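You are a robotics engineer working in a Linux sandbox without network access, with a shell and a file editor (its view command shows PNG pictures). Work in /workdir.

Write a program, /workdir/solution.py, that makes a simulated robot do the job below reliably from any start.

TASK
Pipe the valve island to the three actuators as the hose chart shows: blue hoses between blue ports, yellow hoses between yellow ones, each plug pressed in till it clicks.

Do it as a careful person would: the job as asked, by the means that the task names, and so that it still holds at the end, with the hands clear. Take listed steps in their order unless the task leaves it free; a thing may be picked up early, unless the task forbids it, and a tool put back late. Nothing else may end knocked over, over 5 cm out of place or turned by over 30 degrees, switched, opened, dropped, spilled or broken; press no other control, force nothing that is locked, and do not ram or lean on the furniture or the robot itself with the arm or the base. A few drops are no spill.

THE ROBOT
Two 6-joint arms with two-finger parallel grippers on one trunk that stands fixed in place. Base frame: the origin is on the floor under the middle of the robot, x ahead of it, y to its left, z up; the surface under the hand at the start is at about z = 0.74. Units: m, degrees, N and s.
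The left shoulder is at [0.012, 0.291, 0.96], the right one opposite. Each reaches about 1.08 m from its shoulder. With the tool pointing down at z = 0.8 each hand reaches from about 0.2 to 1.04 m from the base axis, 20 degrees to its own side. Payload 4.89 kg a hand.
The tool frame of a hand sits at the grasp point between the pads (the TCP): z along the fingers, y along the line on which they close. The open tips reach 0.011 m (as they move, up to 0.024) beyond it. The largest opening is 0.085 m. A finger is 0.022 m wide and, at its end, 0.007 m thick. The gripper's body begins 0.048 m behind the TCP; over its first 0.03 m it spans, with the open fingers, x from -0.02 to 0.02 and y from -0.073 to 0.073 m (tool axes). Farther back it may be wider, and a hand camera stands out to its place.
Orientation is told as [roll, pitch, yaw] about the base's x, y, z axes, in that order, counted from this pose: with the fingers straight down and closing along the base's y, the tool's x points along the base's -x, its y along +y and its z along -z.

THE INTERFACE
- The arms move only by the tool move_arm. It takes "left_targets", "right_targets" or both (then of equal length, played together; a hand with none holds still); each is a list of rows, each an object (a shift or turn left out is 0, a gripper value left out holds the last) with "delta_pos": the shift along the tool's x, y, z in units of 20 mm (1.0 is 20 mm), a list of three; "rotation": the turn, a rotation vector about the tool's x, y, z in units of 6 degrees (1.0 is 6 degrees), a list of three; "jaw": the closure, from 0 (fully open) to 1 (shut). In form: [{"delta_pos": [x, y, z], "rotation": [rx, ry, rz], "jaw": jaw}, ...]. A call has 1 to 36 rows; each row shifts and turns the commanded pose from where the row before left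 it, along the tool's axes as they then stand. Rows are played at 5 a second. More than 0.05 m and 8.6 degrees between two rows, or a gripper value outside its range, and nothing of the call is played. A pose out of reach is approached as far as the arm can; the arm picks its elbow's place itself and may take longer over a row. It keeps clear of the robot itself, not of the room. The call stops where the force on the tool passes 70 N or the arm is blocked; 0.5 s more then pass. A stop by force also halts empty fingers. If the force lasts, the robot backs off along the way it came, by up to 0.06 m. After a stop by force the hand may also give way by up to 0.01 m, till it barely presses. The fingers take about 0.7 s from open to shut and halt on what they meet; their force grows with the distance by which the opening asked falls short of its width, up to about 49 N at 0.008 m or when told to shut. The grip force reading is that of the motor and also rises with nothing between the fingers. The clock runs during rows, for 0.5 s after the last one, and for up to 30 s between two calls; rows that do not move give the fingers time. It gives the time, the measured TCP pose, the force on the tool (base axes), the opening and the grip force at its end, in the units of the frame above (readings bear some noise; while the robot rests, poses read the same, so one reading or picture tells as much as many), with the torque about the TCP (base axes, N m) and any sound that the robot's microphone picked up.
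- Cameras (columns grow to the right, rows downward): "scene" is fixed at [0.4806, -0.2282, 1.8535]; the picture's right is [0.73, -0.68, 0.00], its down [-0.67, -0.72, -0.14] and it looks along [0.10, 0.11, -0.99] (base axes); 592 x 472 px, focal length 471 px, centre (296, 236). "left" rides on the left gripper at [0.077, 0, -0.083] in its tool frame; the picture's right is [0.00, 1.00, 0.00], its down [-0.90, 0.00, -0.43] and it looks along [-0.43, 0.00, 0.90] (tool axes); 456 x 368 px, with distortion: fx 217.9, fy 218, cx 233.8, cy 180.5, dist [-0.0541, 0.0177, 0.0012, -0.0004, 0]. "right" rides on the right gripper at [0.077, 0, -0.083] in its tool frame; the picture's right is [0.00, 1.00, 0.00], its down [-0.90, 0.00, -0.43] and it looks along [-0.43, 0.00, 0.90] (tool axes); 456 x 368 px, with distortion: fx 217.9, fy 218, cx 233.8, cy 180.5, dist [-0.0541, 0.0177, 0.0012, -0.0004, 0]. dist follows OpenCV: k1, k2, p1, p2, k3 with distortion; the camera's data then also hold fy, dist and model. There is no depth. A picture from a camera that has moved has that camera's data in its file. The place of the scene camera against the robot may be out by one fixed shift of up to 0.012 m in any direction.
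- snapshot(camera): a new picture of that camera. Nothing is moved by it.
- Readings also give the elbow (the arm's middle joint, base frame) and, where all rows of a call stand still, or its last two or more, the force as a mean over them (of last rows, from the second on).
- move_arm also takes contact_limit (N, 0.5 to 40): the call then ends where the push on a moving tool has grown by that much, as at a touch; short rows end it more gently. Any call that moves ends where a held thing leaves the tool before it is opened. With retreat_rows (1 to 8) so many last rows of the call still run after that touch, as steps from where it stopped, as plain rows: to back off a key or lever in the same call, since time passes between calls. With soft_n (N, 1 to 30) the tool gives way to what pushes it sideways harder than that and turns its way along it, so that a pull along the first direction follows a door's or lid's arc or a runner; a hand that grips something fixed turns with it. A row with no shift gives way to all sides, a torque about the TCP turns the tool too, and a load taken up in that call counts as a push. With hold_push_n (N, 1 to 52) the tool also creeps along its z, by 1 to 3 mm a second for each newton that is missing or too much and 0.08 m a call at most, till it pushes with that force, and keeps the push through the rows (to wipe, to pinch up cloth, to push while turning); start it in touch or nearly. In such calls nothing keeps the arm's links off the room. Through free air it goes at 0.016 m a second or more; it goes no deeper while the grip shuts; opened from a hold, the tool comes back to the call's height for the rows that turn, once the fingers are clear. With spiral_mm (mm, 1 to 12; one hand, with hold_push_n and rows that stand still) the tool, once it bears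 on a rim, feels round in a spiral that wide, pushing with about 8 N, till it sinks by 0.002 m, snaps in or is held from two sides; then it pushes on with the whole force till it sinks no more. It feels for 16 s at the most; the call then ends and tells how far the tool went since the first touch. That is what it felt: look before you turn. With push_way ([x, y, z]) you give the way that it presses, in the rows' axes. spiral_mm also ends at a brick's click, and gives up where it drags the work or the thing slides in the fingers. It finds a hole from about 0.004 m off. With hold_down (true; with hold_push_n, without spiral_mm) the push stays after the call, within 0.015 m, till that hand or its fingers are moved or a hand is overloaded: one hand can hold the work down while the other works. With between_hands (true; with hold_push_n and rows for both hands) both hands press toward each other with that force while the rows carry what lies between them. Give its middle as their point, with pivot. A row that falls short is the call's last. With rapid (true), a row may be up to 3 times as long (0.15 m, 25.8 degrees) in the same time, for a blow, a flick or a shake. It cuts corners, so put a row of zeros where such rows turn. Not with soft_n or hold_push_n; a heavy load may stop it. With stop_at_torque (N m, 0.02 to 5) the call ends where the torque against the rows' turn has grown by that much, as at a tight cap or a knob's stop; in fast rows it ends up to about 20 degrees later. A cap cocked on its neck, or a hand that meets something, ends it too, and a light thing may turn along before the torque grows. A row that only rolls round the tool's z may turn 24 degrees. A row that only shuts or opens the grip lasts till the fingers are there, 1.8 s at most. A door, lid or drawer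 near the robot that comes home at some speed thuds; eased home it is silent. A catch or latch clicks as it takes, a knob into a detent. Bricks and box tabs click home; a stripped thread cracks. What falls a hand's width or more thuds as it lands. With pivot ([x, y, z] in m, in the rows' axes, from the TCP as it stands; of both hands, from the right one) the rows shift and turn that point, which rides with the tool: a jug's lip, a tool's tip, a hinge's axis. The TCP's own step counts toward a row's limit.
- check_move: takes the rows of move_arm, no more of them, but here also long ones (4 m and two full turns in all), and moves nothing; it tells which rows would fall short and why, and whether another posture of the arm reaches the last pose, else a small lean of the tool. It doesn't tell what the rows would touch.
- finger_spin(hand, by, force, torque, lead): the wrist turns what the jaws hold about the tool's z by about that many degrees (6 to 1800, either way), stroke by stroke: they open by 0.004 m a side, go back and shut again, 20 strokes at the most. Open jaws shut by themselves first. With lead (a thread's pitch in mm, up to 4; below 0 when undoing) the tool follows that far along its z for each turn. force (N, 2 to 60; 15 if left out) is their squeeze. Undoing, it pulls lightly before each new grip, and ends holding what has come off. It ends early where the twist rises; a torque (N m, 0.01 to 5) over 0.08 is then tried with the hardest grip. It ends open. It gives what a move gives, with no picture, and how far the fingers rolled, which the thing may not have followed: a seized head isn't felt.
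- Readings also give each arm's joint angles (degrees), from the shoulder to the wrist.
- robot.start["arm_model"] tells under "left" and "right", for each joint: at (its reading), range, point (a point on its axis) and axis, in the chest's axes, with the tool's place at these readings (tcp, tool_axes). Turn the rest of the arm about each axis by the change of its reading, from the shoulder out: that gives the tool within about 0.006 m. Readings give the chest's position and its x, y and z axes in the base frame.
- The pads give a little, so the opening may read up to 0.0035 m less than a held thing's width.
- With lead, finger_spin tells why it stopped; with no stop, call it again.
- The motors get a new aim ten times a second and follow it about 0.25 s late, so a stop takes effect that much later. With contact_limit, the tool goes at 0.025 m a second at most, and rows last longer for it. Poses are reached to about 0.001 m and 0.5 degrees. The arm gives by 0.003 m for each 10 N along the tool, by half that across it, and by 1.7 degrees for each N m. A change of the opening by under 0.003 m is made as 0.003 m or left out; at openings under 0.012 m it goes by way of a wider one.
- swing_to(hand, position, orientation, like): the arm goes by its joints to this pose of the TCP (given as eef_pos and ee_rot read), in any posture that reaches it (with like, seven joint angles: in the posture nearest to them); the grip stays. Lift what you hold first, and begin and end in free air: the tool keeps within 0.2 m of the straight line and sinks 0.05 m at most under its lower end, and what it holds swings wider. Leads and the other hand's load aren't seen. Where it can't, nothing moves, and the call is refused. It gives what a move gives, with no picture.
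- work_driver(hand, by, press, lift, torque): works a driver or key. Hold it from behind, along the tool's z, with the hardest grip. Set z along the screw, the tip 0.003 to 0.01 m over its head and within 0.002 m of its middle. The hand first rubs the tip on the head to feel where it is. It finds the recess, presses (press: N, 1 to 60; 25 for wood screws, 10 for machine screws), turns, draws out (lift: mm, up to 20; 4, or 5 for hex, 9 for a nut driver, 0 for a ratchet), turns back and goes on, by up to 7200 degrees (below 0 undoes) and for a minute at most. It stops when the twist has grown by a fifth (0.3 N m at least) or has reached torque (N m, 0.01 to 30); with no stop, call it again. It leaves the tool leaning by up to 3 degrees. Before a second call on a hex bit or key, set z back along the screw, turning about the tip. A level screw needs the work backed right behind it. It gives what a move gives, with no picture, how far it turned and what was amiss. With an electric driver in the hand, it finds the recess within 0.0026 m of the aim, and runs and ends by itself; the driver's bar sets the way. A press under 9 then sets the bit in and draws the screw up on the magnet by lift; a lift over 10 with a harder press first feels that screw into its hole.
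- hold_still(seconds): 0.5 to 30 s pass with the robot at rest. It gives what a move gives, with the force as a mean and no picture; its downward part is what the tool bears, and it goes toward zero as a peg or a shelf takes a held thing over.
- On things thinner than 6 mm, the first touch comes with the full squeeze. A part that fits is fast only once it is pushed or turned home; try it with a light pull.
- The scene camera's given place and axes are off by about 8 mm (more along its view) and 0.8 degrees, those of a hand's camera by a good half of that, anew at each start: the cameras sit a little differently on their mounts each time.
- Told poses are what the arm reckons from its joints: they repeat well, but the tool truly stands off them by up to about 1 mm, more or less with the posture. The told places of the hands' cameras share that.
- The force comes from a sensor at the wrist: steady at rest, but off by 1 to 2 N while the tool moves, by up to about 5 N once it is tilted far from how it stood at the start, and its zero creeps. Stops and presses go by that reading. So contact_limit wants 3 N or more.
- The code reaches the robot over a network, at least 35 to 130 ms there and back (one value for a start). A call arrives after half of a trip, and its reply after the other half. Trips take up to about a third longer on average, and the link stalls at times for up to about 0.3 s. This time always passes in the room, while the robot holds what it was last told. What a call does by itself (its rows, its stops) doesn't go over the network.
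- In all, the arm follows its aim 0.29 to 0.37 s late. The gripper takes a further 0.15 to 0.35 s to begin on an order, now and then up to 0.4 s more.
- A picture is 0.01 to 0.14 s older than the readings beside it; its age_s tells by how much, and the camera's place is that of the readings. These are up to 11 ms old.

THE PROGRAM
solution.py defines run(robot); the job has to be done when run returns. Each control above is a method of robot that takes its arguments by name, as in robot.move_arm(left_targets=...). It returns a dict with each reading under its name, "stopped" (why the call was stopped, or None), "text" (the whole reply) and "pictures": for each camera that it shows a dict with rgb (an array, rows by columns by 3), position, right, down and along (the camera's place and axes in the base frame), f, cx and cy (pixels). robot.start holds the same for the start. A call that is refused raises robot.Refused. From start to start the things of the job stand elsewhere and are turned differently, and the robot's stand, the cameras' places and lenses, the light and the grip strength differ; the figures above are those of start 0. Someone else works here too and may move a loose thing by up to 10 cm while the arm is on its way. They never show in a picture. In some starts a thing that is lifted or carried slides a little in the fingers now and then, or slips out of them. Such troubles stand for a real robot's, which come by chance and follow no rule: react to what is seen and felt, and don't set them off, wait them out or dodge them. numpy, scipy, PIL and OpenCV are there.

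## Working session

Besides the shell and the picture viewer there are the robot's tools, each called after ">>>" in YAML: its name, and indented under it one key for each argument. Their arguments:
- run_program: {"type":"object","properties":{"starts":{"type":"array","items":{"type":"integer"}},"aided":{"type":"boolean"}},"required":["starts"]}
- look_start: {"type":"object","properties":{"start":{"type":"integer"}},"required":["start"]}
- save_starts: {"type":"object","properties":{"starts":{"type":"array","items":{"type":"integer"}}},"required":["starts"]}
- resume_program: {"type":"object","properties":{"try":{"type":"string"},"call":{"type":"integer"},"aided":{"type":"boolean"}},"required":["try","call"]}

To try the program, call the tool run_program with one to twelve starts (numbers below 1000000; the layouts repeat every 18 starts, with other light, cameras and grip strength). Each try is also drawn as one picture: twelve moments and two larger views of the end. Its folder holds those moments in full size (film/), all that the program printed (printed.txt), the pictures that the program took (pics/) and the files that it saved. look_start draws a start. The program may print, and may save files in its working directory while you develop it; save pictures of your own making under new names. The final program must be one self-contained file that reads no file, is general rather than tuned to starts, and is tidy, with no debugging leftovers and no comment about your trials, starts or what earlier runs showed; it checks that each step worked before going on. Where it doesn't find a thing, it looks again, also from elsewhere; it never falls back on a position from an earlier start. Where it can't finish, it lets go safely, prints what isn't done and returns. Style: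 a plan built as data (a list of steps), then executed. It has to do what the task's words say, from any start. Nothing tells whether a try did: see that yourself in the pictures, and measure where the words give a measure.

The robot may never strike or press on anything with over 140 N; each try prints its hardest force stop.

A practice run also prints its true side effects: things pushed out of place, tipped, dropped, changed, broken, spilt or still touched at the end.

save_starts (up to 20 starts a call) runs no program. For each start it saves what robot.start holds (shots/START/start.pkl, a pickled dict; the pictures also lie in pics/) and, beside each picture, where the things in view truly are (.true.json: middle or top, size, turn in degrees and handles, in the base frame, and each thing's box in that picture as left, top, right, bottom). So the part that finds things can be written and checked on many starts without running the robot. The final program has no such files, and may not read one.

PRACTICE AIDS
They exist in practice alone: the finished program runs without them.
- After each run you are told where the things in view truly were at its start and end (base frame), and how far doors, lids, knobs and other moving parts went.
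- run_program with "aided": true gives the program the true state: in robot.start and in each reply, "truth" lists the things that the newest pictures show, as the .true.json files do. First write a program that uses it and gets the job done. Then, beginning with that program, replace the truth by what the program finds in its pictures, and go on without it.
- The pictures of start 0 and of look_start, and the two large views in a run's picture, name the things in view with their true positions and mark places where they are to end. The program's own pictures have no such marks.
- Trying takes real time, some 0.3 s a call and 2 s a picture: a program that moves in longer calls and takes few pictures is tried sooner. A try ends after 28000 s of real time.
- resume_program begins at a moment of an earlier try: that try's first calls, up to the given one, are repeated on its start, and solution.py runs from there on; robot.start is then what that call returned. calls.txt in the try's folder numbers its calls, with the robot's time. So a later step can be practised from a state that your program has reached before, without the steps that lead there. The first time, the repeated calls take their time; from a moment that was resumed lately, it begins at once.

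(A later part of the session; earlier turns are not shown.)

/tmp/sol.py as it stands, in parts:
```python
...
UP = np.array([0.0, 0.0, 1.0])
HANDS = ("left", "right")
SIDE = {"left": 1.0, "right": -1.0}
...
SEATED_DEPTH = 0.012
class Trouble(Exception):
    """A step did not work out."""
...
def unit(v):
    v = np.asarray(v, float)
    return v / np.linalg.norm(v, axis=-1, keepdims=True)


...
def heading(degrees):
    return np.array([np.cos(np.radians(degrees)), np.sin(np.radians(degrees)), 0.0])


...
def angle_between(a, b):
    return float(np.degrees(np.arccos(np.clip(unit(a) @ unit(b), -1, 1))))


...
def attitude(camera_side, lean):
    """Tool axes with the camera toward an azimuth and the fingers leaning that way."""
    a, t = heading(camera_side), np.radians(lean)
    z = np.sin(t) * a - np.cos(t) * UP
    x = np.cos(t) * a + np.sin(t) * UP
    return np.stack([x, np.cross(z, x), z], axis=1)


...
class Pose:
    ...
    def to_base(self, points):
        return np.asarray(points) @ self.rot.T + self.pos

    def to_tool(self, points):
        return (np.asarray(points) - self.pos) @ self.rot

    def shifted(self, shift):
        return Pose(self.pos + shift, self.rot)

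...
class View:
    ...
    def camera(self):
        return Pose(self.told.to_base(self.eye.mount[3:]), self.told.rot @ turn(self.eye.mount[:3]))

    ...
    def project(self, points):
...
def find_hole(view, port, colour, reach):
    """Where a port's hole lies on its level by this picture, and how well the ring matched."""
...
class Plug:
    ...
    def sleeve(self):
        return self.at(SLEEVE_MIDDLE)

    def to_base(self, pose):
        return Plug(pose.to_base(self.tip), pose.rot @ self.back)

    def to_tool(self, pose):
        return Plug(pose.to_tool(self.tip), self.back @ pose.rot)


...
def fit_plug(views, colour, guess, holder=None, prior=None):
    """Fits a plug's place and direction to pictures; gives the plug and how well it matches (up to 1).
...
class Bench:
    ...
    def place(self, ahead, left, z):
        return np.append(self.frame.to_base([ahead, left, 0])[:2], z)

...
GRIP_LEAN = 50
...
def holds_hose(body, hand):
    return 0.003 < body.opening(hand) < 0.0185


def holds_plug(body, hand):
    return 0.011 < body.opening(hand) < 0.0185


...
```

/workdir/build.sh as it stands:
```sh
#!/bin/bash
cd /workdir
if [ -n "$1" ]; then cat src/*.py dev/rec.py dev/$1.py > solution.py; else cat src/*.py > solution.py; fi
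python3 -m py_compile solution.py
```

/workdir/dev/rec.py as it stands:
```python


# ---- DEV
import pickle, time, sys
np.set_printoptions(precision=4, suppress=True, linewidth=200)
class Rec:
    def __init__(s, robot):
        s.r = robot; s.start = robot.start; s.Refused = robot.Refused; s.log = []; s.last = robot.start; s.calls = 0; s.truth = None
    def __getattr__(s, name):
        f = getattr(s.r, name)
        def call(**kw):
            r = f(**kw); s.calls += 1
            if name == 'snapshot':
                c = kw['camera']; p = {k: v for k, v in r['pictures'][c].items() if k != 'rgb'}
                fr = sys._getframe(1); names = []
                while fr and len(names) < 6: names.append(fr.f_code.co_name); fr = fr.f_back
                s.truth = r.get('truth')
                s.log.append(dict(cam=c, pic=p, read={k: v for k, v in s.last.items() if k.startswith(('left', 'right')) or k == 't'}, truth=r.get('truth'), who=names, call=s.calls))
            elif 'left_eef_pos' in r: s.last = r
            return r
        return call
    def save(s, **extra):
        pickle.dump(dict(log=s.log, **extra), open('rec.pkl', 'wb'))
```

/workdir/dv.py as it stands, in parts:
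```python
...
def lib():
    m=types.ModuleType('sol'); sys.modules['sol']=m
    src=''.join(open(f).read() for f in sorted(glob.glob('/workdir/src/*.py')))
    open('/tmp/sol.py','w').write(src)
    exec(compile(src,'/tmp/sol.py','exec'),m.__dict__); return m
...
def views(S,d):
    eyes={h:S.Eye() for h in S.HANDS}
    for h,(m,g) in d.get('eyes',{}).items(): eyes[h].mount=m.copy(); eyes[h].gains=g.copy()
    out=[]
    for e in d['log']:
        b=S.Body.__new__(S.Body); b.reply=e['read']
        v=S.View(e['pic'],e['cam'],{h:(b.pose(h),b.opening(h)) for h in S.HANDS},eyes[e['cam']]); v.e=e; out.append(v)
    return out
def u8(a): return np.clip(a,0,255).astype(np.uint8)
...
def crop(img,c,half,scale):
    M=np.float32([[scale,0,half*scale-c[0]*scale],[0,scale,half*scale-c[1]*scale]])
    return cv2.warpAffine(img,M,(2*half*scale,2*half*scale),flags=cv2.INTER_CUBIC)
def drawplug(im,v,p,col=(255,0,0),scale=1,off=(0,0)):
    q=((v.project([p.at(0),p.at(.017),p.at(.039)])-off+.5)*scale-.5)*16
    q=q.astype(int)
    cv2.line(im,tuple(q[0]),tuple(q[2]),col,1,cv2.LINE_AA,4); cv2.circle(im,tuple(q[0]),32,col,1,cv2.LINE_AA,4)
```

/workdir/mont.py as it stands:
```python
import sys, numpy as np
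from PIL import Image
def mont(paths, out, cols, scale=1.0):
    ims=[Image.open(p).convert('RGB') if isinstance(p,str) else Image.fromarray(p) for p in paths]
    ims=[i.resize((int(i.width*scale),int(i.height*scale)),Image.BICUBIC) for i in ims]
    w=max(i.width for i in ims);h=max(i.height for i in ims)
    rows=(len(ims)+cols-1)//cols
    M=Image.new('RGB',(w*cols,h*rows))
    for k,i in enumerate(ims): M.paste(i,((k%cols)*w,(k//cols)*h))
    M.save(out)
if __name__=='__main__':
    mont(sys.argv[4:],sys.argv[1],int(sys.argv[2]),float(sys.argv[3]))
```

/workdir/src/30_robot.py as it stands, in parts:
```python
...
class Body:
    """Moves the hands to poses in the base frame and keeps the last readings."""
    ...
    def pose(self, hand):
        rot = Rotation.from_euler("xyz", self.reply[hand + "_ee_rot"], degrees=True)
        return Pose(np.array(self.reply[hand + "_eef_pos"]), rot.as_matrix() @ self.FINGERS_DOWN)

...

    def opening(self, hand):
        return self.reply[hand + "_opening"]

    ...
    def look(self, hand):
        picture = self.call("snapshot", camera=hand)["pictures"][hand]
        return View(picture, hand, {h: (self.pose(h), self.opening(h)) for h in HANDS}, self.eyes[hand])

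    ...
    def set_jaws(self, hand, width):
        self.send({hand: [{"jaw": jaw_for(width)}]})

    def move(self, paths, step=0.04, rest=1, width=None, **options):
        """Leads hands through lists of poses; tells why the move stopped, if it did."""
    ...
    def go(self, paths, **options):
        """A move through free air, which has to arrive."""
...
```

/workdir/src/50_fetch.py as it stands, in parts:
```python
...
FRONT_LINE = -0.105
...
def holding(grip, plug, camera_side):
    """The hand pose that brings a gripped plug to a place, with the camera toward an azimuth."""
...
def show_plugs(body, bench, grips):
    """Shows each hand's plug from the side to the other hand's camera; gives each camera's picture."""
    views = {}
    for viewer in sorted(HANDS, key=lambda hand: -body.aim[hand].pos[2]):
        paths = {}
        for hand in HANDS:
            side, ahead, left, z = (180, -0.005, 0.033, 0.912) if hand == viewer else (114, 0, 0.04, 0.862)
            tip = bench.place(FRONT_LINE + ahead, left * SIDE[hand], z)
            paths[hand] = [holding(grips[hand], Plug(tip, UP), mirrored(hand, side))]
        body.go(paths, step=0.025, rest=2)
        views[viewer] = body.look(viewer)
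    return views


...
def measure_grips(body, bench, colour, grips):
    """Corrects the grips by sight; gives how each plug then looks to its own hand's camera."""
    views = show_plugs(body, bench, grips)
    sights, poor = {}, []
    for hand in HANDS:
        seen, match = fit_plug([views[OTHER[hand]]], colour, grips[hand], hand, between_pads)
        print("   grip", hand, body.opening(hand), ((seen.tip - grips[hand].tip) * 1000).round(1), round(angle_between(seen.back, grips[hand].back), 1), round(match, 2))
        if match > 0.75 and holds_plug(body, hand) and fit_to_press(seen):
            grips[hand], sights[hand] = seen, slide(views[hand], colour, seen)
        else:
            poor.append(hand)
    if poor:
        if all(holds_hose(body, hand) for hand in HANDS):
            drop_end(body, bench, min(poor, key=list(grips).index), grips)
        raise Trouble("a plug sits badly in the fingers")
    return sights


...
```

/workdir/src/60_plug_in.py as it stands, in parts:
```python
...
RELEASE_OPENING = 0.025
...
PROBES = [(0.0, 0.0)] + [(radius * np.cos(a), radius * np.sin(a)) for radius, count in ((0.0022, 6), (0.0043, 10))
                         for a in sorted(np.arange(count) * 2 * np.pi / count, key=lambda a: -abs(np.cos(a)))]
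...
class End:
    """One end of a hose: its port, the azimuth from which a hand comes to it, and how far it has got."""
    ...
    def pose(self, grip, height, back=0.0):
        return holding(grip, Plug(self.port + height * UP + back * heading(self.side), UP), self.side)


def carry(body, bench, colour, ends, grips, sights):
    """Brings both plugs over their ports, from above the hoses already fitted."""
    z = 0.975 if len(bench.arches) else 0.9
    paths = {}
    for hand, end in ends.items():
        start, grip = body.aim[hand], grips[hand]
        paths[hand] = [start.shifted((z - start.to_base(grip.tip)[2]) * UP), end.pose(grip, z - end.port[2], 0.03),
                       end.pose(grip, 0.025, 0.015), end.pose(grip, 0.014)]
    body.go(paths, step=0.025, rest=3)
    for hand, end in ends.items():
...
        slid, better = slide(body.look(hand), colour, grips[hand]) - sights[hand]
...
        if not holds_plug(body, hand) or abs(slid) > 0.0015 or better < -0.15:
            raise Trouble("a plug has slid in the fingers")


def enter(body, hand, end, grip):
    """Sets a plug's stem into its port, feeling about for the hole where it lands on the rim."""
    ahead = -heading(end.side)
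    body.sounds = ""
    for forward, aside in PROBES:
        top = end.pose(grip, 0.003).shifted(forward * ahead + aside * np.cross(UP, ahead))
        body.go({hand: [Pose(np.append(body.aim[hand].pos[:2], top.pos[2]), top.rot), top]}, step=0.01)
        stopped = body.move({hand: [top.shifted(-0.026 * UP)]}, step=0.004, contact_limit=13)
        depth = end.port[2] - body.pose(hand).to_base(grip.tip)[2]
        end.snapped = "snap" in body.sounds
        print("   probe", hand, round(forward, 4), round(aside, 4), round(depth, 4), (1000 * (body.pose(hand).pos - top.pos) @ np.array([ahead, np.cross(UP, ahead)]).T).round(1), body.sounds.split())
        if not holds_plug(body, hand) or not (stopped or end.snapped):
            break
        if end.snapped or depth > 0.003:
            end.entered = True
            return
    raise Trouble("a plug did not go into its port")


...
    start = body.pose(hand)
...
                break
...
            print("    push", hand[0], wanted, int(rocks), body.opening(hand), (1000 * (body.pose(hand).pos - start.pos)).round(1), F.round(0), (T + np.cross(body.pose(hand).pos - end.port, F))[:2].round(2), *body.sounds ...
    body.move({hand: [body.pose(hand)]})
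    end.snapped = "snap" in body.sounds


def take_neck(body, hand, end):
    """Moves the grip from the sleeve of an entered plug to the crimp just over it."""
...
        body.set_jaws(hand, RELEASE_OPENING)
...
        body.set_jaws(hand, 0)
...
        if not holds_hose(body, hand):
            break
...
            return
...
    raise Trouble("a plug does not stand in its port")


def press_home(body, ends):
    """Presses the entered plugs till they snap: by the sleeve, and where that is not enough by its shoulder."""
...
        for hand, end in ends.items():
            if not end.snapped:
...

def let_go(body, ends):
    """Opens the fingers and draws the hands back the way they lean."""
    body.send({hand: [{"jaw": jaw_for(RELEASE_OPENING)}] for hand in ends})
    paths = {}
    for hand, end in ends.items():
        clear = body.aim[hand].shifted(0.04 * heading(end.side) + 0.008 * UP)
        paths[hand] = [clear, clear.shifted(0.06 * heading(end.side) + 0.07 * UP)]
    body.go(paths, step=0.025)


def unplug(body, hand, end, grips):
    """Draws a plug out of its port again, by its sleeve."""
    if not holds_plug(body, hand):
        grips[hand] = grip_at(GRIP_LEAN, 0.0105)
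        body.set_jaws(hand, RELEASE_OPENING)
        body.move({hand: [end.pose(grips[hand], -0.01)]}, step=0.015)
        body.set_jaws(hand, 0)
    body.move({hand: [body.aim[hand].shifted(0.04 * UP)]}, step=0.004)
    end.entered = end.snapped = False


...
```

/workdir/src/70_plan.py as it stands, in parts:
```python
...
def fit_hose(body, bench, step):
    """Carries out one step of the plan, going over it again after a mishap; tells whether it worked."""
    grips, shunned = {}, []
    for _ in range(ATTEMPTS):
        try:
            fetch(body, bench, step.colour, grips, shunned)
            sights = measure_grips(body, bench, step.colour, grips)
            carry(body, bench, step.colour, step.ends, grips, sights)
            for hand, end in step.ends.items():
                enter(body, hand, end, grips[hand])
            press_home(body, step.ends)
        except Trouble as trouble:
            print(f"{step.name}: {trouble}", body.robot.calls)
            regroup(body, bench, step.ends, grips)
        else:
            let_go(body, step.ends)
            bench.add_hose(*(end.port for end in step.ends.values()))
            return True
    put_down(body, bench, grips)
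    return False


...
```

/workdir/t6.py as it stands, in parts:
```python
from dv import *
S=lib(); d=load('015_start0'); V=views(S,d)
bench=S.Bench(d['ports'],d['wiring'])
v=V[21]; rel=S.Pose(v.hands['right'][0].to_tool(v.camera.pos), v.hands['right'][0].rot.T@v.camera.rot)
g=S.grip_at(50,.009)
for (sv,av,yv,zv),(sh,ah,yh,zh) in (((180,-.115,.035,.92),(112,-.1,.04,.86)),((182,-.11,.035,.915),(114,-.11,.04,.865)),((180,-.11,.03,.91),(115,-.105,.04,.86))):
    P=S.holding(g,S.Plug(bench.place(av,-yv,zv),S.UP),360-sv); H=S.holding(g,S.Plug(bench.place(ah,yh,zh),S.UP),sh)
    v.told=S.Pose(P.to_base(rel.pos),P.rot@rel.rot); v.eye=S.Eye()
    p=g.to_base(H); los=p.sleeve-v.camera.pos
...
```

>>> resume_program:
  try: "016_start0"
  call: 158

```text
start 0: the program ran to its end; ended at 273 s after 35 calls; force stops 0; side effects: ai hose yellow2 a is still touched; ai hose yellow2 b is still touched; ai hose yellow2 is still touched; picture: runs/018_start0/film.png
truly, at the start (base frame, m): blue air hose middle [0.522, 0.093, 0.744]; blue hose plug middle [0.518, -0.095, 0.747], turned -180.0 degrees; blue hose plug middle [0.517, 0.281, 0.747], turned 0.0 degrees; blue air hose middle [0.564, 0.089, 0.744]; blue hose plug middle [0.562, -0.099, 0.747], turned -179.0 degrees; blue hose plug middle [0.557, 0.277, 0.747], turned 1.0 degrees; blue air hose middle [0.657, 0.063, 0.744]; blue hose plug middle [0.639, -0.124, 0.747], turned 176.0 degrees; blue hose plug middle [0.665, 0.251, 0.747], turned -4.0 degrees; yellow air hose middle [0.511, -0.395, 0.744]; yellow hose plug middle [0.507, -0.207, 0.747], turned 0.0 degrees; yellow hose plug middle [0.505, -0.583, 0.747], turned 180.0 degrees; yellow air hose middle [0.563, -0.422, 0.744];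 yellow hose plug middle [0.555, -0.235, 0.747], turned 1.0 degrees; yellow hose plug middle [0.562, -0.611, 0.747], turned -179.0 degrees; yellow air hose middle [0.63, -0.397, 0.744]
truly, at the end (base frame, m): blue air hose middle [0.522, 0.093, 0.744]; blue hose plug middle [0.518, -0.095, 0.747], turned -180.0 degrees; blue hose plug middle [0.517, 0.281, 0.747], turned 0.0 degrees; blue air hose middle [0.564, 0.089, 0.744]; blue hose plug middle [0.562, -0.099, 0.747], turned -179.0 degrees; blue hose plug middle [0.557, 0.277, 0.747], turned 1.0 degrees; blue air hose middle [0.657, 0.063, 0.744]; blue hose plug middle [0.639, -0.124, 0.747], turned 176.0 degrees; blue hose plug middle [0.665, 0.251, 0.747], turned -4.0 degrees; yellow air hose middle [0.511, -0.395, 0.744]; yellow hose plug middle [0.507, -0.207, 0.747], turned 0.0 degrees; yellow hose plug middle [0.505, -0.583, 0.747], turned 180.0 degrees; yellow air hose middle [0.563, -0.422, 0.744]; yellow hose plug middle [0.555, -0.235, 0.747], turned 1.0 degrees; yellow hose plug middle [0.562, -0.611, 0.747], turned -179.0 degrees; yellow air hose middle [0.743, -0.128, 0.887]
 0. ] F [-4.1 -6.7 27.4] M [ 0.13 -0.19 -0.1 ] []
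l down 0.0079 [-0.5  0.1 -0.2] rot [ 0.4 -0.6  0. ] F [-4.9 -8.1 34.9] M [ 0.14 -0.14 -0.06] []
l down 0.0079 [-0.9  0.2 -0.2] rot [ 0.5 -0.9 -0. ] F [-5.3 -9.1 41.7] M [ 0.14 -0.11 -0.08] []
l (1, 0) 0.0079 [-1.   0.2 -0.2] rot [ 0.5 -0.9 -0. ] F [-5.7 -9.  41.6] M [ 0.15 -0.2  -0.08] []
l (1, 0) 0.0079 [-0.9  0.2 -0.2] rot [ 0.6 -0.8  0.1] F [ -9.  -10.   42.1] M [ 0.24 -0.33 -0.05] []
l (-1, 0) 0.0079 [-0.9  0.2 -0.2] rot [ 0.6 -0.8  0. ] F [-8.7 -9.9 41.9] M [ 0.26 -0.3  -0.05] []
l (-1, 0) 0.0079 [-1.   0.2 -0.3] rot [ 0.6 -0.8  0. ] F [-5.4 -9.5 41.8] M [ 0.22 -0.12 -0.07] []
l (-1, 0) 0.0079 [-1.1  0.2 -0.3] rot [ 0.7 -1.  -0.1] F [-2.4 -8.9 41.5] M [ 0.18 -0.04 -0.11] []
l (-1, 0) 0.0079 [-1.4  0.2 -0.4] rot [ 0.7 -1.3 -0.1] F [ 0.3 -6.4 41.4] M [ 0.04  0.08 -0.1 ] []
l (-1, 0) 0.0079 [-1.7  0.4 -0.6] rot [ 0.7 -1.3 -0. ] F [ 0.4 -6.3 41.3] M [ 0.08  0.04 -0.09] []
l (-1, 0) 0.0079 [-2.1  0.2 -0.6] rot [ 0.7 -1.4 -0. ] F [ 3.  -5.9 41.1] M [ 0.05  0.16 -0.09] []
l (2, 0) 0.0079 [-2.   0.2 -0.6] rot [ 0.7 -1.2 -0. ] F [-1.5 -8.8 41.5] M [ 0.23 -0.   -0.07] []
l (0, 1) 0.0079 [-1.9  0.2 -0.6] rot [ 0.7 -1.1 -0. ] F [-1.5 -8.7 41.5] M [ 0.22  0.03 -0.09] []
l (0, 1) 0.0079 [-1.9  0.4 -0.7] rot [ 0.5 -1.  -0.1] F [ -3.3 -13.1  41.6] M [ 0.41 -0.04 -0.08] []
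l (0, -1) 0.0079 [-1.9  0.3 -0.7] rot [ 0.6 -1.1 -0.1] F [-1.7 -9.  41.5] M [ 0.18  0.07 -0.09] []
l (0, -1) 0.0079 [-1.9  0.3 -0.7] rot [ 0.6 -1.1 -0.1] F [-1.6 -9.  41.5] M [ 0.19  0.1  -0.09] []
l (0, -1) 0.0079 [-2.   0.  -1.7] rot [ 0.9 -1.1  0.1] F [-0.2 -5.  39.4] M [ 0.12  0.07 -0.03] []
l (0, -1) 0.0079 [-1.9 -0.2 -3.5] rot [ 1.1 -0.9  0.1] F [ 0.1 -2.6 35.2] M [ 0.07  0.06 -0.01] ['snap']
l off 0.0079 [-1.9 -0.3 -3.5] rot [ 1.1 -0.9  0. ] F [ 0.5 -0.1 -0.1] M [0.02 0.03 0.  ] ['snap']
r shut 0.0083 [0. 0. 0.] rot [0. 0. 0.] F [0.3 1.  0.2] M [-0.1  -0.04  0.  ] []
r down 0.0083 [-0.2  0.   0. ] rot [-0.  -0.2 -0. ] F [-1.   0.8  8.6] M [-0.08  0.02 -0.02] []
r down 0.0083 [-0.3  0.1 -0.1] rot [-0.1 -0.5  0. ] F [-1.7  0.7 16.7] M [-0.07 -0.03 -0.  ] []
r down 0.0083 [-0.4  0.2 -0.1] rot [-0.1 -0.9  0. ] F [-2.3  0.9 24.7] M [-0.08 -0.01 -0.01] []
r down 0.0083 [-0.3  0.4 -0.7] rot [-0.2 -1.3 -0. ] F [-2.6  1.1 31.9] M [-0.11 -0.12 -0.02] []
r down 0.0083 [-0.8  0.3 -3.4] rot [-0.1 -1.6  0. ] F [-0.9  2.2 34.4] M [-0.09  0.    0.03] ['snap']
r off 0.0083 [-0.7  0.4 -3.4] rot [-0.1 -1.6  0.1] F [ 0.2 -0.   0.5] M [-0.    0.04  0.04] ['snap']
```

```bash
cd /workdir
python3 - <<'E'
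p='/workdir/src/30_robot.py'; s=open(p).read()
s=s.replace('''    def force(self, hand):
        return np.array(self.reply[hand + "_wrist_force"])
''','''    def load(self, hand):
        """The force on the tool and the torque about its TCP."""
        return np.array([self.reply[hand + "_wrist_force"], self.reply[hand + "_ft_torque"]])
''')
open(p,'w').write(s)
p='/workdir/src/60_plug_in.py'; s=open(p).read()
s=s.replace("end.unloaded = body.force(hand)","end.unloaded = body.load(hand)").replace(", sights[hand], end.unloaded)",", sights[hand])")
i=s.index('def push('); j=s.index('def let_go')
s=s[:i]+'''def push(body, hand, end, forces):
    """Pushes straight down with each of these forces in turn, rocking a little, till the plug snaps."""
    start = body.pose(hand)
    for wanted in forces:
        for rocks in (False, False, True):
            force, torque = body.load(hand) - end.unloaded
            if "snap" in body.sounds or start.pos[2] - body.pose(hand).pos[2] > 0.011:
                break
            tilting = torque + np.cross(body.pose(hand).pos - end.port, force)
            ease = np.clip(0.006 * np.cross(tilting, UP), -0.002, 0.002)
            goal = body.aim[hand].shifted(ease - 0.00053 * (wanted - force[2]) * UP)
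            rocking = [goal.shifted(0.002 * heading(angle)) for angle in (0, 180, 90, 270, 45, 225, 135, 315)]
            body.move({hand: [goal] + (rocking + [goal]) * rocks}, step=0.003, rest=2)
            F, T = body.load(hand) - end.unloaded
            print("    push", hand[0], wanted, int(rocks), body.opening(hand), (1000 * (body.pose(hand).pos - start.pos)).round(1), F.round(0), (T + np.cross(body.pose(hand).pos - end.port, F))[:2].round(2), *body.sounds.split())
    body.move({hand: [body.pose(hand)]})
    end.snapped = "snap" in body.sounds


def take_neck(body, hand, end):
    """Moves the grip from the sleeve of an entered plug to the crimp just over it."""
    rot, height = attitude(end.side, GRIP_LEAN - 90), 0.032
    for _ in range(4):
        body.set_jaws(hand, RELEASE_OPENING)
        body.go({hand: [Pose(end.port + height * UP - rot @ [0.011, 0, 0.0245], rot)]}, step=0.015, rest=3)
        end.unloaded = body.load(hand)
        body.set_jaws(hand, 0)
        print("    neck", hand[0], height, body.opening(hand))
        if not holds_hose(body, hand):
            break
        if 0.0065 < body.opening(hand) < 0.011:
            return
        height += 0.002 if holds_plug(body, hand) else -0.002
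    raise Trouble("a plug does not stand in its port")


def press_home(body, ends):
    """Presses the entered plugs till they snap: by the sleeve, and where that is not enough by its shoulder."""
    for by_neck, forces in ((False, (20, 30)), (True, (30, 38, 48, 58))):
        for hand, end in ends.items():
            if not end.snapped:
                body.sounds = ""
                if by_neck:
                    take_neck(body, hand, end)
                push(body, hand, end, forces)
    if not all(end.snapped for end in ends.values()):
        raise Trouble("a plug did not snap home")


'''+s[j:]
open(p,'w').write(s)
E
cat > dev/press2.py <<'E'
def run(robot):
    robot=Rec(robot); body=Body(robot)
    ends={'left':End(np.array([0.7804,0.0021,0.8241]),102),'right':End(np.array([0.6881,-0.2429,0.7959]),190)}
    grips={h:Plug(e.port+.014*UP,UP).to_tool(body.pose(h)) for h,e in ends.items()}
    for h in HANDS: grips[h]=Plug(grips[h].tip+body.pose(h).rot.T@(-heading(ends[h].side))*.0015,grips[h].back)
    for cycle in range(2):
        body.go({h:[e.pose(grips[h],.014)] for h,e in ends.items()},rest=3)
        for h,e in ends.items():
            e.unloaded=body.load(h); enter(body,h,e,grips[h])
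        try: press_home(body,ends)
        except Trouble as t: print(t)
        for h,e in ends.items():
            body.sounds=''; unplug(body,h,e,grips); print('unplug',h,body.opening(h),body.load(h)[0],body.sounds.split())
E
./build.sh press2
```

```text
(no output)
```

>>> resume_program:
  try: "016_start0"
  call: 118

```text
start 0: the program crashed; ended at 275 s after 62 calls; force stops 0; side effects: ai hose yellow2 a is still touched; ai hose yellow2 b is still touched; picture: runs/019_start0/film.png
truly, at the start (base frame, m): blue air hose middle [0.522, 0.093, 0.744]; blue hose plug middle [0.518, -0.095, 0.747], turned -180.0 degrees; blue hose plug middle [0.517, 0.281, 0.747], turned 0.0 degrees; blue air hose middle [0.564, 0.089, 0.744]; blue hose plug middle [0.562, -0.099, 0.747], turned -179.0 degrees; blue hose plug middle [0.557, 0.277, 0.747], turned 1.0 degrees; blue air hose middle [0.657, 0.063, 0.744]; blue hose plug middle [0.639, -0.124, 0.747], turned 176.0 degrees; blue hose plug middle [0.665, 0.251, 0.747], turned -4.0 degrees; yellow air hose middle [0.511, -0.395, 0.744]; yellow hose plug middle [0.507, -0.207, 0.747], turned 0.0 degrees; yellow hose plug middle [0.505, -0.583, 0.747], turned 180.0 degrees; yellow air hose middle [0.563, -0.422, 0.744]; yellow hose plug middle [0.555, -0.235, 0.747], turned 1.0 degrees; yellow hose plug middle [0.562, -0.611, 0.747], turned -179.0 degrees; yellow air hose middle [0.63, -0.397, 0.744]
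truly, at the end (base frame, m): blue air hose middle [0.522, 0.093, 0.744]; blue hose plug middle [0.518, -0.095, 0.747], turned -180.0 degrees; blue hose plug middle [0.517, 0.281, 0.747], turned 0.0 degrees; blue air hose middle [0.564, 0.089, 0.744]; blue hose plug middle [0.562, -0.099, 0.747], turned -179.0 degrees; blue hose plug middle [0.557, 0.277, 0.747], turned 1.0 degrees; blue air hose middle [0.657, 0.063, 0.744]; blue hose plug middle [0.639, -0.124, 0.747], turned 176.0 degrees; blue hose plug middle [0.665, 0.251, 0.747], turned -4.0 degrees; yellow air hose middle [0.511, -0.395, 0.744]; yellow hose plug middle [0.507, -0.207, 0.747], turned 0.0 degrees; yellow hose plug middle [0.505, -0.583, 0.747], turned 180.0 degrees; yellow air hose middle [0.563, -0.422, 0.744]; yellow hose plug middle [0.555, -0.235, 0.747], turned 1.0 degrees; yellow hose plug middle [0.562, -0.611, 0.747], turned -179.0 degrees; yellow air hose middle [0.746, -0.129, 0.904]
0 0.0139 [ 0.8 -0.6 -2.8] [-10.   4.  29.] [0.03 0.02]
    push l 30 0 0.0139 [ 0.9 -0.6 -2.9] [-11.   5.  30.] [-0.03  0.  ]
    push l 30 1 0.0139 [ 0.7 -0.7 -3.2] [-11.   6.  30.] [-0.15 -0.01]
    push r 20 0 0.0155 [-0.7  0.  -0.9] [-3. -0. 22.] [0.02 0.1 ]
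    push r 20 0 0.0155 [-0.6 -0.1 -0.9] [-4.  2. 20.] [-0.01  0.08]
    push r 20 1 0.0155 [ 0.1 -0.2 -1.1] [-5.  2. 20.] [-0.01  0.07]
    push r 30 0 0.0155 [ 0.3  0.1 -2. ] [-6.  2. 30.] [-0.01  0.03]
    push r 30 0 0.0155 [ 0.3  0.1 -2. ] [-5.  2. 30.] [-0.06  0.02]
    push r 30 1 0.0152 [ 0.8  0.4 -2.4] [-6.  2. 28.] [-0.07 -0.1 ]
    neck l 0.032 0.0089
    push l 30 0 0.0089 [-0.1  0.5  0. ] [-6.  1. 29.] [-0.12 -0.03]
    push l 30 0 0.0089 [-0.1  0.5  0. ] [-5.  1. 29.] [-0.08 -0.  ]
    push l 30 1 0.0089 [-0.1  0.8 -0.3] [-4. -0. 29.] [-0.03 -0.03]
    push l 38 0 0.0089 [ 0.1  0.9 -0.2] [-5.  0. 38.] [-0.09 -0.07]
    push l 38 0 0.0089 [ 0.1  1.  -0.3] [-4. -1. 38.] [ 0.03 -0.07]
    push l 38 1 0.0089 [-0.1  1.5 -1.3] [-4. -1. 37.] [0.13 0.05]
    push l 48 0 0.0089 [-0.2  1.5 -1.3] [-7.  3. 48.] [ 0.06 -0.13]
    push l 48 0 0.0089 [-0.3  1.6 -1.4] [-4.  1. 47.] [ 0.1 -0. ]
    push l 48 1 0.0089 [-1.2  0.4 -6. ] [-6.  2. 41.] [ 0.08 -0.07] snap
    neck r 0.032 0.0063
    neck r 0.03 0.0083
    push r 30 0 0.0083 [-0.6  0.  -0.4] [-2.  2. 30.] [-0.06 -0.14]
    push r 30 0 0.0083 [-0.7  0.1 -0.4] [-0.  1. 28.] [-0.01 -0.12]
    push r 30 1 0.0083 [-1.5  0.1 -1.2] [-2. -1. 29.] [-0.02 -0.05]
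    push r 38 0 0.0083 [-1.5  0.3 -5.9] [-2.  0. 31.] [-0.07 -0.1 ] snap
unplug left 0.0139 [-0.3 -0.8 -0.3] ['pop']
unplug right 0.0139 [-0.6  0.6  0. ] ['pop']
   probe left 0.0 0.0 0.0028 [ 0.8 -0.4] []
Traceback (most recent call last):
  File "solution.py", line 1276, in run
    e.unloaded=body.load(h); enter(body,h,e,grips[h])
                             ~~~~~^^^^^^^^^^^^^^^^^^^
  File "solution.py", line 1058, in enter
    body.go({hand: [Pose(np.append(body.aim[hand].pos[:2], top.pos[2]), top.rot), top]}, step=0.01)
    ~~~~~~~^^^^^^^^^^^^^^^^^^^^^^^^^^^^^^^^^^^^^^^^^^^^^^^^^^^^^^^^^^^^^^^^^^^^^^^^^^^^^^^^^^^^^^^^
  File "solution.py", line 618, in go
    raise Trouble(f"the {astray[0]} hand did not reach its goal")
<run_path>.Trouble: the left hand did not reach its goal
```

```bash
cd /workdir && head -12 runs/019_start0/printed.txt
```

```text
   probe left 0.0 0.0 0.0009 [0.4 0.2] []
   probe left 0.0022 0.0 0.0055 [ 0.1 -1.4] []
   probe right 0.0 0.0 0.0016 [-0.4  0.6] []
   probe right 0.0022 0.0 0.0008 [ 0.7 -0.4] []
   probe right -0.0022 0.0 0.0068 [0.8 0.4] []
    push l 20 0 0.0139 [-0.1  0.4 -1.3] [-4.  1. 19.] [0.17 0.16]
    push l 20 0 0.0139 [ 0.3  0.2 -1.7] [-8.  4. 20.] [0.08 0.06]
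    push l 20 1 0.0139 [ 0.7 -0.4 -2.1] [-9.  4. 19.] [ 0.05 -0.01]
    push l 30 0 0.0139 [ 0.8 -0.6 -2.8] [-10.   4.  29.] [0.03 0.02]
    push l 30 0 0.0139 [ 0.9 -0.6 -2.9] [-11.   5.  30.] [-0.03  0.  ]
    push l 30 1 0.0139 [ 0.7 -0.7 -3.2] [-11.   6.  30.] [-0.15 -0.01]
    push r 20 0 0.0155 [-0.7  0.  -0.9] [-3. -0. 22.] [0.02 0.1 ]
```

```bash
cd /workdir && sed -n 50,104p src/22_ports.py
```

```text
        parallel = angle_between(front[0, 0] - front[0, 1], back[0, 0] - back[0, 1]) < 12
        if parallel and 0.06 < apart < 0.14 and front_score + back_score > best:
            best, ports = front_score + back_score, np.array([front, back])
    return ports


def find_hole(view, port, colour, reach):
    """Where a port's hole lies on its level by this picture, and how well the ring matched."""
    cell = 0.00025
    radii = np.linalg.norm(level_grid(np.zeros(3), RING_RADIUS, RING_RADIUS, cell), axis=-1)
    ring = np.clip((radii - HOLE_RADIUS) / 0.0012 + 0.5, 0, 1).astype(np.float32)
    face = (radii < RING_RADIUS - 0.0015).astype(np.float32)
    grid = level_grid(port, RING_RADIUS + reach, RING_RADIUS + reach, cell)
    warmth = view.rgb[..., 0] - view.rgb[..., 2]
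    flat = view.sample(warmth if colour == "yellow" else -warmth, grid)
    pattern = (ring - (ring * face).sum() / face.sum()) * face
    local = [cv2.matchTemplate(image, face / face.sum(), cv2.TM_CCORR) for image in (flat, flat * flat)]
    spread = np.sqrt(np.maximum(local[1] - local[0] ** 2, 0) + 25)
    match = cv2.matchTemplate(flat, pattern, cv2.TM_CCORR) / (spread * length(pattern) * np.sqrt(face.sum()))
    match *= np.clip(local[0] / 40, 0, 1)
    at = np.unravel_index(match.argmax(), match.shape)
    shift = (np.array(at) - (np.array(match.shape) - 1) / 2) * cell
    return port + np.append(shift, 0), float(match[at]) * (np.abs(shift).max() < reach - cell)


def calibrate(views, ports):
    """Fits the ports and both cameras' mounts to the holes seen; gives the ports and the miss in pixels."""
    eyes = list({view.hand: view.eye for view in views}.values())
    rough = ports.reshape(12, 3)
    places, miss = rough.copy(), np.inf
    for reach in (0.009, 0.004, 0.003):
        sightings = []
        for view in views:
            steep = unit(view.camera.pos - places)[:, 2] > 0.6
            holes = [(i, *find_hole(view, places[i], COLOURS[i % 2], reach))
                     for i in np.flatnonzero(steep & view.shows(places, 14))]
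            holes = [(i, view.project(hole)) for i, hole, match in holes if match > 0.6]
            if holes:
                sightings.append((view, [i for i, _ in holes], np.array([pixel for _, pixel in holes])))

        def misses(x):
            for k, eye in enumerate(eyes):
                eye.mount = x[26 + 6 * k:32 + 6 * k].copy()
            places[:, :2], places[:, 2] = x[:24].reshape(12, 2), np.repeat(x[24:26], 6)
            parts = [(view.project(places[which]) - pixels).ravel() for view, which, pixels in sightings]
            mounts = x[26:].reshape(-1, 6) / np.repeat([0.02, 0.006], 3)
            return np.concatenate(parts + [0.3 * mounts.ravel(), 30 * (places - rough).ravel()])

        start = np.concatenate([places[:, :2].ravel(), places[::6, 2]] + [eye.mount for eye in eyes])
        fit = least_squares(misses, start, loss="soft_l1", f_scale=0.4, x_scale=0.001)
        count = sum(2 * len(which) for _, which, _ in sightings)
        miss = float(np.median(np.abs(misses(fit.x)[:count]))) if count >= 100 else np.inf
    return places.reshape(ports.shape), miss
```

```bash
cd /workdir && cat > t5.py <<'E'
from dv import *
S=lib(); ims=[]
for run in ('015_start0','016_start0'):
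  d=load(run); V=views(S,d); P=d['ports']
  for v in V:
    if 'carry' in v.e['who'] or (run[2]=='5' and v.e['who'][1]=='fit_hose'):
        h=v.hand; port=P[1,0,1] if h=='left' else P[0,2,1]; pose=v.hands[h][0]
        hole,m=S.find_hole(v,port,'yellow',.005)
        g=S.Plug(port+(.014 if run[2]=='6' else .008)*S.UP,S.UP).to_tool(pose)
        sight=S.unit(g.sleeve-pose.to_tool(v.camera.pos))
        def pr(p): return np.array([20000*(p.sleeve-g.sleeve)@sight,600*(p.back-g.back)@np.cross([0,1,0],g.back)])
        f,mm=S.fit_plug([v],'yellow',g,h,pr)
        print(run,h,'hole',(pose.rot.T@(hole-port)*1000).round(1),round(m,2),'tip y',round(g.tip[1]*1000,1),round(f.tip[1]*1000,1),'sleeve y',round(f.sleeve[1]*1000,1),f.back[1].round(3),round(mm,2),'toolY.aside',(pose.rot[:,1]@np.cross(S.UP,-S.heading(102 if h=='left' else 190))).round(2))
        c=v.project(port+.01*S.UP); sc=5; im=crop(u8(v.rgb*1.2),c,30,sc); off=c-30+.5-.5/sc
        S_=S.Plug(hole,S.UP); drawplug(im,v,f.to_base(pose),(0,0,255),sc,off)
        q=((v.project(hole)-off+.5)*sc-.5).astype(int); cv2.circle(im,tuple(q),2,(255,0,0),-1); ims.append(im)
mont(ims,'v/a.png',4)
E
rm v/a.png; python3 t5.py
```

```text
015_start0 right hole [-1.3 -0.1  1.2] 0.82 tip y -0.9 -1.3 sleeve y -1.1 0.009 0.95 toolY.aside 1.0
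015_start0 left hole [-0.2 -0.8  0.3] 0.7 tip y 0.8 0.2 sleeve y -0.3 -0.019 0.91 toolY.aside 1.0
016_start0 right hole [-0.8  0.1  0.7] 0.87 tip y -0.6 -2.0 sleeve y -1.4 0.022 0.9 toolY.aside 1.0
016_start0 left hole [-0.4 -0.9  0.4] 0.86 tip y -0.8 0.1 sleeve y -0.0 -0.005 0.94 toolY.aside 1.0
```

View /workdir/v/a.png

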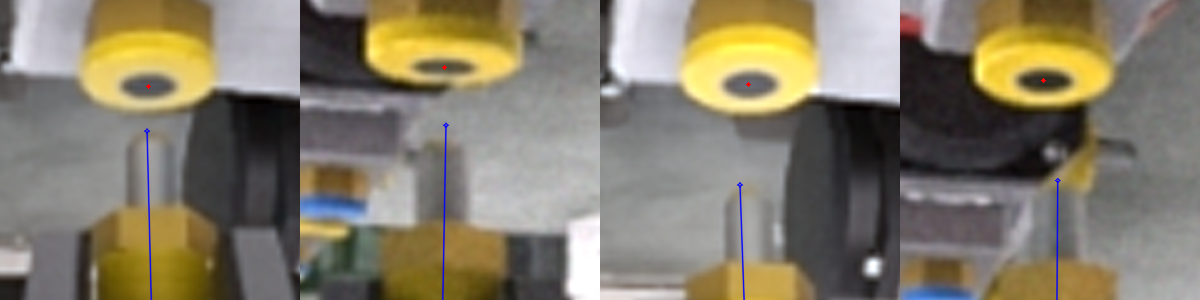

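```bash
cd /workdir && cat > dev/cap.py <<'E'
def run(robot):
    robot=Rec(robot); body=Body(robot)
    ends={'left':End(np.array([0.7804,0.0021,0.8241]),102),'right':End(np.array([0.6881,-0.2429,0.7959]),190)}
    grips={h:Plug(e.port+.014*UP,UP).to_tool(body.pose(h)) for h,e in ends.items()}
    centre={'left':(-.0005,-.0003),'right':(-.0025,.001)}
    for h,e in ends.items():
        A=np.array([-heading(e.side),np.cross(UP,-heading(e.side))]); g=grips[h]
        for off in [(0,0),(1.5,0),(-1.5,0),(0,1.5),(0,-1.5),(2.5,0),(-2.5,0),(0,2.5),(0,-2.5),(3.5,0),(-3.5,0),(0,0)]:
            top=e.pose(g,.003).shifted((np.array(centre[h])+np.array(off)*.001)@A)
            body.move({h:[body.aim[h].shifted((top.pos[2]+.006-body.aim[h].pos[2])*UP),top.shifted(.006*UP),top]},step=.01)
            body.move({h:[top.shifted(-.02*UP)]},step=.004,contact_limit=6)
            dep=lambda: round(1000*(e.port[2]-body.pose(h).to_base(g.tip)[2]),1)
            at=lambda: (1000*(A@(body.pose(h).pos-e.pose(g,0).pos)-centre[h])).round(1)
            d0,a0=dep(),at()
            goal=body.aim[h].shifted(-.005*UP)
            body.move({h:[goal]+[goal.shifted(.0022*heading(e.side+a)) for a in (0,180,90,270,0,180)]+[goal]},step=.005,rest=2)
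            print(h[0],off,'touch',a0,d0,'rocked',at(),dep(),body.load(h)[0].round(0),body.opening(h))
        body.move({h:[e.pose(g,.014)]}); body.look(h)
    robot.save()
E
./build.sh cap
```

```text
(no output)
```

>>> resume_program:
  try: "016_start0"
  call: 118

```text
start 0: the program ran to its end; ended at 305 s after 76 calls; force stops 0; side effects: ai hose yellow2 a is still touched; ai hose yellow2 b is still touched; picture: runs/020_start0/film.png
truly, at the start (base frame, m): blue air hose middle [0.522, 0.093, 0.744]; blue hose plug middle [0.518, -0.095, 0.747], turned -180.0 degrees; blue hose plug middle [0.517, 0.281, 0.747], turned 0.0 degrees; blue air hose middle [0.564, 0.089, 0.744]; blue hose plug middle [0.562, -0.099, 0.747], turned -179.0 degrees; blue hose plug middle [0.557, 0.277, 0.747], turned 1.0 degrees; blue air hose middle [0.657, 0.063, 0.744]; blue hose plug middle [0.639, -0.124, 0.747], turned 176.0 degrees; blue hose plug middle [0.665, 0.251, 0.747], turned -4.0 degrees; yellow air hose middle [0.511, -0.395, 0.744]; yellow hose plug middle [0.507, -0.207, 0.747], turned 0.0 degrees; yellow hose plug middle [0.505, -0.583, 0.747], turned 180.0 degrees; yellow air hose middle [0.563, -0.422, 0.744]; yellow hose plug middle [0.555, -0.235, 0.747], turned 1.0 degrees; yellow hose plug middle [0.562, -0.611, 0.747], turned -179.0 degrees; yellow air hose middle [0.63, -0.397, 0.744]
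truly, at the end (base frame, m): blue air hose middle [0.522, 0.093, 0.744]; blue hose plug middle [0.518, -0.095, 0.747], turned -180.0 degrees; blue hose plug middle [0.517, 0.281, 0.747], turned 0.0 degrees; blue air hose middle [0.564, 0.089, 0.744]; blue hose plug middle [0.562, -0.099, 0.747], turned -179.0 degrees; blue hose plug middle [0.557, 0.277, 0.747], turned 1.0 degrees; blue air hose middle [0.657, 0.063, 0.744]; blue hose plug middle [0.639, -0.124, 0.747], turned 176.0 degrees; blue hose plug middle [0.665, 0.251, 0.747], turned -4.0 degrees; yellow air hose middle [0.511, -0.395, 0.744]; yellow hose plug middle [0.507, -0.207, 0.747], turned 0.0 degrees; yellow hose plug middle [0.505, -0.583, 0.747], turned 180.0 degrees; yellow air hose middle [0.563, -0.422, 0.744]; yellow hose plug middle [0.555, -0.235, 0.747], turned 1.0 degrees; yellow hose plug middle [0.562, -0.611, 0.747], turned -179.0 degrees; yellow air hose middle [0.746, -0.125, 0.915]
l (0, 0) touch [ 0.8 -1.2] 2.7 rocked [ 0.7 -1.3] 3.8 [-3. -2.  7.] 0.0139
l (1.5, 0) touch [1.3 0.9] 1.0 rocked [1.1 0.7] 1.0 [-2. -2. 10.] 0.0139
l (-1.5, 0) touch [-2.  -0.3] 1.1 rocked [-2.4 -0.1] 1.1 [-2. -1. 10.] 0.0139
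l (0, 1.5) touch [-0.1  1.8] 1.2 rocked [-0.4  1.8] 1.1 [-2. -1. 11.] 0.0139
l (0, -1.5) touch [ 0.9 -1.1] 4.3 rocked [ 0.6 -1.2] 4.3 [-1. -1.  8.] 0.0139
l (2.5, 0) touch [ 1.8 -0.1] 2.0 rocked [ 1.2 -1.1] 3.5 [-4.  1.  7.] 0.0139
l (-2.5, 0) touch [-2.2 -0.4] 1.3 rocked [-2.6 -0.2] 1.2 [-2. -2. 11.] 0.0139
l (0, 2.5) touch [-0.1  2.5] 1.1 rocked [-0.3  2.6] 1.1 [-2. -2. 11.] 0.0139
l (0, -2.5) touch [-0.  -2.6] 1.3 rocked [-0.3 -2.2] 1.2 [-2. -1. 10.] 0.0139
l (3.5, 0) touch [3.  0.2] 1.3 rocked [3.  0.3] 1.3 [-1. -1. 10.] 0.0139
l (-3.5, 0) touch [-3.   0.4] 1.2 rocked [-3.2  0.5] 1.3 [-1. -2. 10.] 0.0139
l (0, 0) touch [ 0.8 -0.8] 2.4 rocked [ 0.4 -0.8] 4.2 [-3. -3.  7.] 0.0139
r (0, 0) touch [-0.2 -0.6] 2.2 rocked [-0.3 -0.6] 3.5 [-3. -3.  6.] 0.0155
r (1.5, 0) touch [2.  0.4] 1.0 rocked [1.6 0.4] 1.0 [-2. -0. 11.] 0.0155
r (-1.5, 0) touch [-1.4  0.1] 2.0 rocked [-1.4 -0.3] 3.7 [ 1. -1.  7.] 0.0155
r (0, 1.5) touch [-0.2  2.5] 0.7 rocked [-0.3  2.2] 0.7 [-2.  0. 12.] 0.0155
r (0, -1.5) touch [-0.1 -1.4] 3.8 rocked [-0.2 -1.4] 3.8 [-3.  2.  9.] 0.0155
r (2.5, 0) touch [ 3.3 -1.1] 0.8 rocked [ 2.6 -0.8] 0.9 [-2. -0. 11.] 0.0155
r (-2.5, 0) touch [-2.6  0.5] 0.9 rocked [-3.2  0.5] 0.9 [-1.  0. 12.] 0.0152
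r (0, 2.5) touch [-0.1  2.7] 0.9 rocked [-0.3  2.7] 0.9 [-2.  0. 12.] 0.0152
r (0, -2.5) touch [ 0.5 -1.5] 2.8 rocked [ 0.3 -1.4] 3.8 [-1.  4.  7.] 0.0152
r (3.5, 0) touch [ 2.8 -0.9] 1.0 rocked [ 2.8 -0.8] 1.1 [-2.  0. 11.] 0.0152
r (-3.5, 0) touch [-2.8 -0.3] 1.2 rocked [-3.  -0.3] 1.1 [-2. -0. 12.] 0.0152
r (0, 0) touch [-0.2  0.4] 1.0 rocked [-0.2  0.5] 1.1 [-2.  1. 12.] 0.0152
```

```bash
cd /workdir
python3 - <<'E'
p='/workdir/src/60_plug_in.py'; s=open(p).read()
i=s.index('def enter('); j=s.index('def let_go')
s=s[:i]+'''def rocking(pose, angles):
    return [pose] + [pose.shifted(0.0022 * heading(angle + half)) for angle in angles for half in (0, 180)] + [pose]


def enter(body, hand, end, grip):
    """Sets a plug's stem into its port, feeling about for the hole where it lands on the rim."""
    ahead = -heading(end.side)
    body.sounds = ""
    for n, (forward, aside) in enumerate(PROBES):
        top = end.pose(grip, 0.003).shifted(forward * ahead + aside * np.cross(UP, ahead))
        body.go({hand: [Pose(np.append(body.aim[hand].pos[:2], top.pos[2]), top.rot), top]}, step=0.01, rest=0)
        if not body.move({hand: [top.shifted(-0.022 * UP)]}, step=0.004, contact_limit=6):
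            break
        touch = end.depth(body.pose(hand), grip)
        body.move({hand: rocking(body.aim[hand].shifted(-0.007 * UP), (end.side, end.side + 90))}, step=0.005)
        depth = end.depth(body.pose(hand), grip)
        end.snapped = "snap" in body.sounds
        print(f" [{1000 * touch:.1f} {1000 * depth:.1f}]", end="")
        if not holds_plug(body, hand):
            break
        if end.snapped or depth > 0.004 or depth > max(touch + 0.0006, 0.002):
            end.entered = True
            print(" in", hand[0], (1000 * (body.pose(hand).pos - end.pose(grip, 0).pos) @ np.array([ahead, np.cross(UP, ahead)]).T).round(1), *body.sounds.split())
            return
    raise Trouble("a plug did not go into its port")


def push(body, hand, end, forces):
    """Pushes down with each force in turn till the plug snaps, easing off what tilts it and rocking a little."""
    start = body.pose(hand)
    for wanted, angles in itertools.product(forces, ((), (0, 90, 45, 135))):
        force, torque = body.load(hand) - end.unloaded
        if "snap" in body.sounds or start.pos[2] - body.pose(hand).pos[2] > 0.011:
            break
        tilting = torque + np.cross(body.pose(hand).pos - end.port, force)
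        ease = np.clip(0.006 * np.cross(tilting, UP), -0.002, 0.002)
        goal = body.aim[hand].shifted(ease - 0.00053 * (wanted - force[2]) * UP)
        body.move({hand: rocking(goal, angles)}, step=0.005)
        print(f" {(body.load(hand) - end.unloaded)[0, 2]:.0f}N/{1000 * (start.pos[2] - body.pose(hand).pos[2]):.1f}", end="")
    body.move({hand: [body.pose(hand)]})
    end.snapped = "snap" in body.sounds
    print("", hand[0], *body.sounds.split())


def take_neck(body, hand, end):
    """Moves the grip from the sleeve of an entered plug to the crimp just over it."""
    rot, height = attitude(end.side, GRIP_LEAN - 90), 0.031
    for _ in range(4):
        body.set_jaws(hand, RELEASE_OPENING)
        body.go({hand: [Pose(end.port + height * UP - rot @ [0.011, 0, 0.0245], rot)]}, step=0.015, rest=3)
        end.unloaded = body.load(hand)
        body.set_jaws(hand, 0)
        print(" neck", body.opening(hand), end="")
        if not holds_hose(body, hand):
            break
        if 0.0065 < body.opening(hand) < 0.011:
            return
        height += 0.002 if holds_plug(body, hand) else -0.002
    raise Trouble("a plug does not stand in its port")


def press_home(body, ends, grips):
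    """Presses the entered plugs till they snap: by the sleeve, and where that is not enough by its shoulder."""
    for hand, end in ends.items():
        if not end.snapped:
            body.sounds = ""
            push(body, hand, end, (30,))
            if not end.snapped and end.depth(body.pose(hand), grips[hand]) < 0.005:
                raise Trouble("a plug is stuck at the mouth of its port")
    for hand, end in ends.items():
        if not end.snapped:
            body.sounds = ""
            take_neck(body, hand, end)
            push(body, hand, end, (36, 45, 54, 62, 62))
            if not end.snapped:
                raise Trouble("a plug did not snap home")


'''+s[j:]
s=s.replace('''        return holding(grip, Plug(self.port + height * UP + back * heading(self.side), UP), self.side)
''','''        return holding(grip, Plug(self.port + height * UP + back * heading(self.side), UP), self.side)

    def depth(self, pose, grip):
        return self.port[2] - pose.to_base(grip.tip)[2]
''')
s=s.replace("end.pose(grips[hand], -0.01)","end.pose(grips[hand], -SEATED_DEPTH if end.snapped else -0.008)")
s=s.replace('''print("   hover", hand, body.opening(hand), round(1000 * slid, 1), round(better, 2), sights[hand])''','''print(f" hover {hand[0]} {1000 * slid:.1f} {better:.2f}", end="")''')
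open(p,'w').write(s)
p='/workdir/src/70_plan.py'; s=open(p).read()
s=s.replace("press_home(body, step.ends)","press_home(body, step.ends, grips)")
open(p,'w').write(s)
p='/workdir/src/50_fetch.py'; s=open(p).read()
s=s.replace('''            side, ahead, left, z = (180, -0.005, 0.033, 0.912) if hand == viewer else (114, 0, 0.04, 0.862)
            tip = bench.place(FRONT_LINE + ahead, left * SIDE[hand], z)
''','''            side, ahead, z = (135, -0.005, 0.915) if hand == viewer else (108, 0.005, 0.85)
            tip = bench.place(FRONT_LINE + ahead, 0.045 * SIDE[hand], z)
''')
s=s.replace("from the side to the other","to the other")
s=s.replace('''        print("   grip", hand, body.opening(hand), ((seen.tip - grips[hand].tip) * 1000).round(1), round(angle_between(seen.back, grips[hand].back), 1), round(match, 2))
''','''        print(f" grip {hand[0]} {1000 * body.opening(hand):.1f} fwd {1000 * (seen.tip - grips[hand].tip) @ np.cross([0, 1, 0], seen.back):.1f} up {1000 * (seen.tip - grips[hand].tip) @ seen.back:.1f} {angle_between(seen.back, grips[hand].back):.0f}deg m{match:.2f}", end="")
''')
open(p,'w').write(s)
E
sed -i 's/^for (sv,av,yv,zv).*/for (sv,av,yv,zv),(sh,ah,yh,zh) in (((135,-.11,.045,.915),(108,-.1,.045,.85)),((135,-.105,.052,.91),(108,-.105,.052,.855))):/' t6.py && python3 t6.py; python3 -c "
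import numpy as np
b=np.array([-.643,0,-.766]); print(np.cross([0,1,0],b))"; ./build.sh main
```

```text
0.23 [ 0.75  0.65 -0.08] fwd 0.63 [287. 151. 293. 199.] gap 0.111 hand 0.081
0.234 [ 0.77  0.62 -0.16] fwd 0.69 [303. 160. 311. 209.] gap 0.118 hand 0.086
[-0.766  0.     0.643]
```

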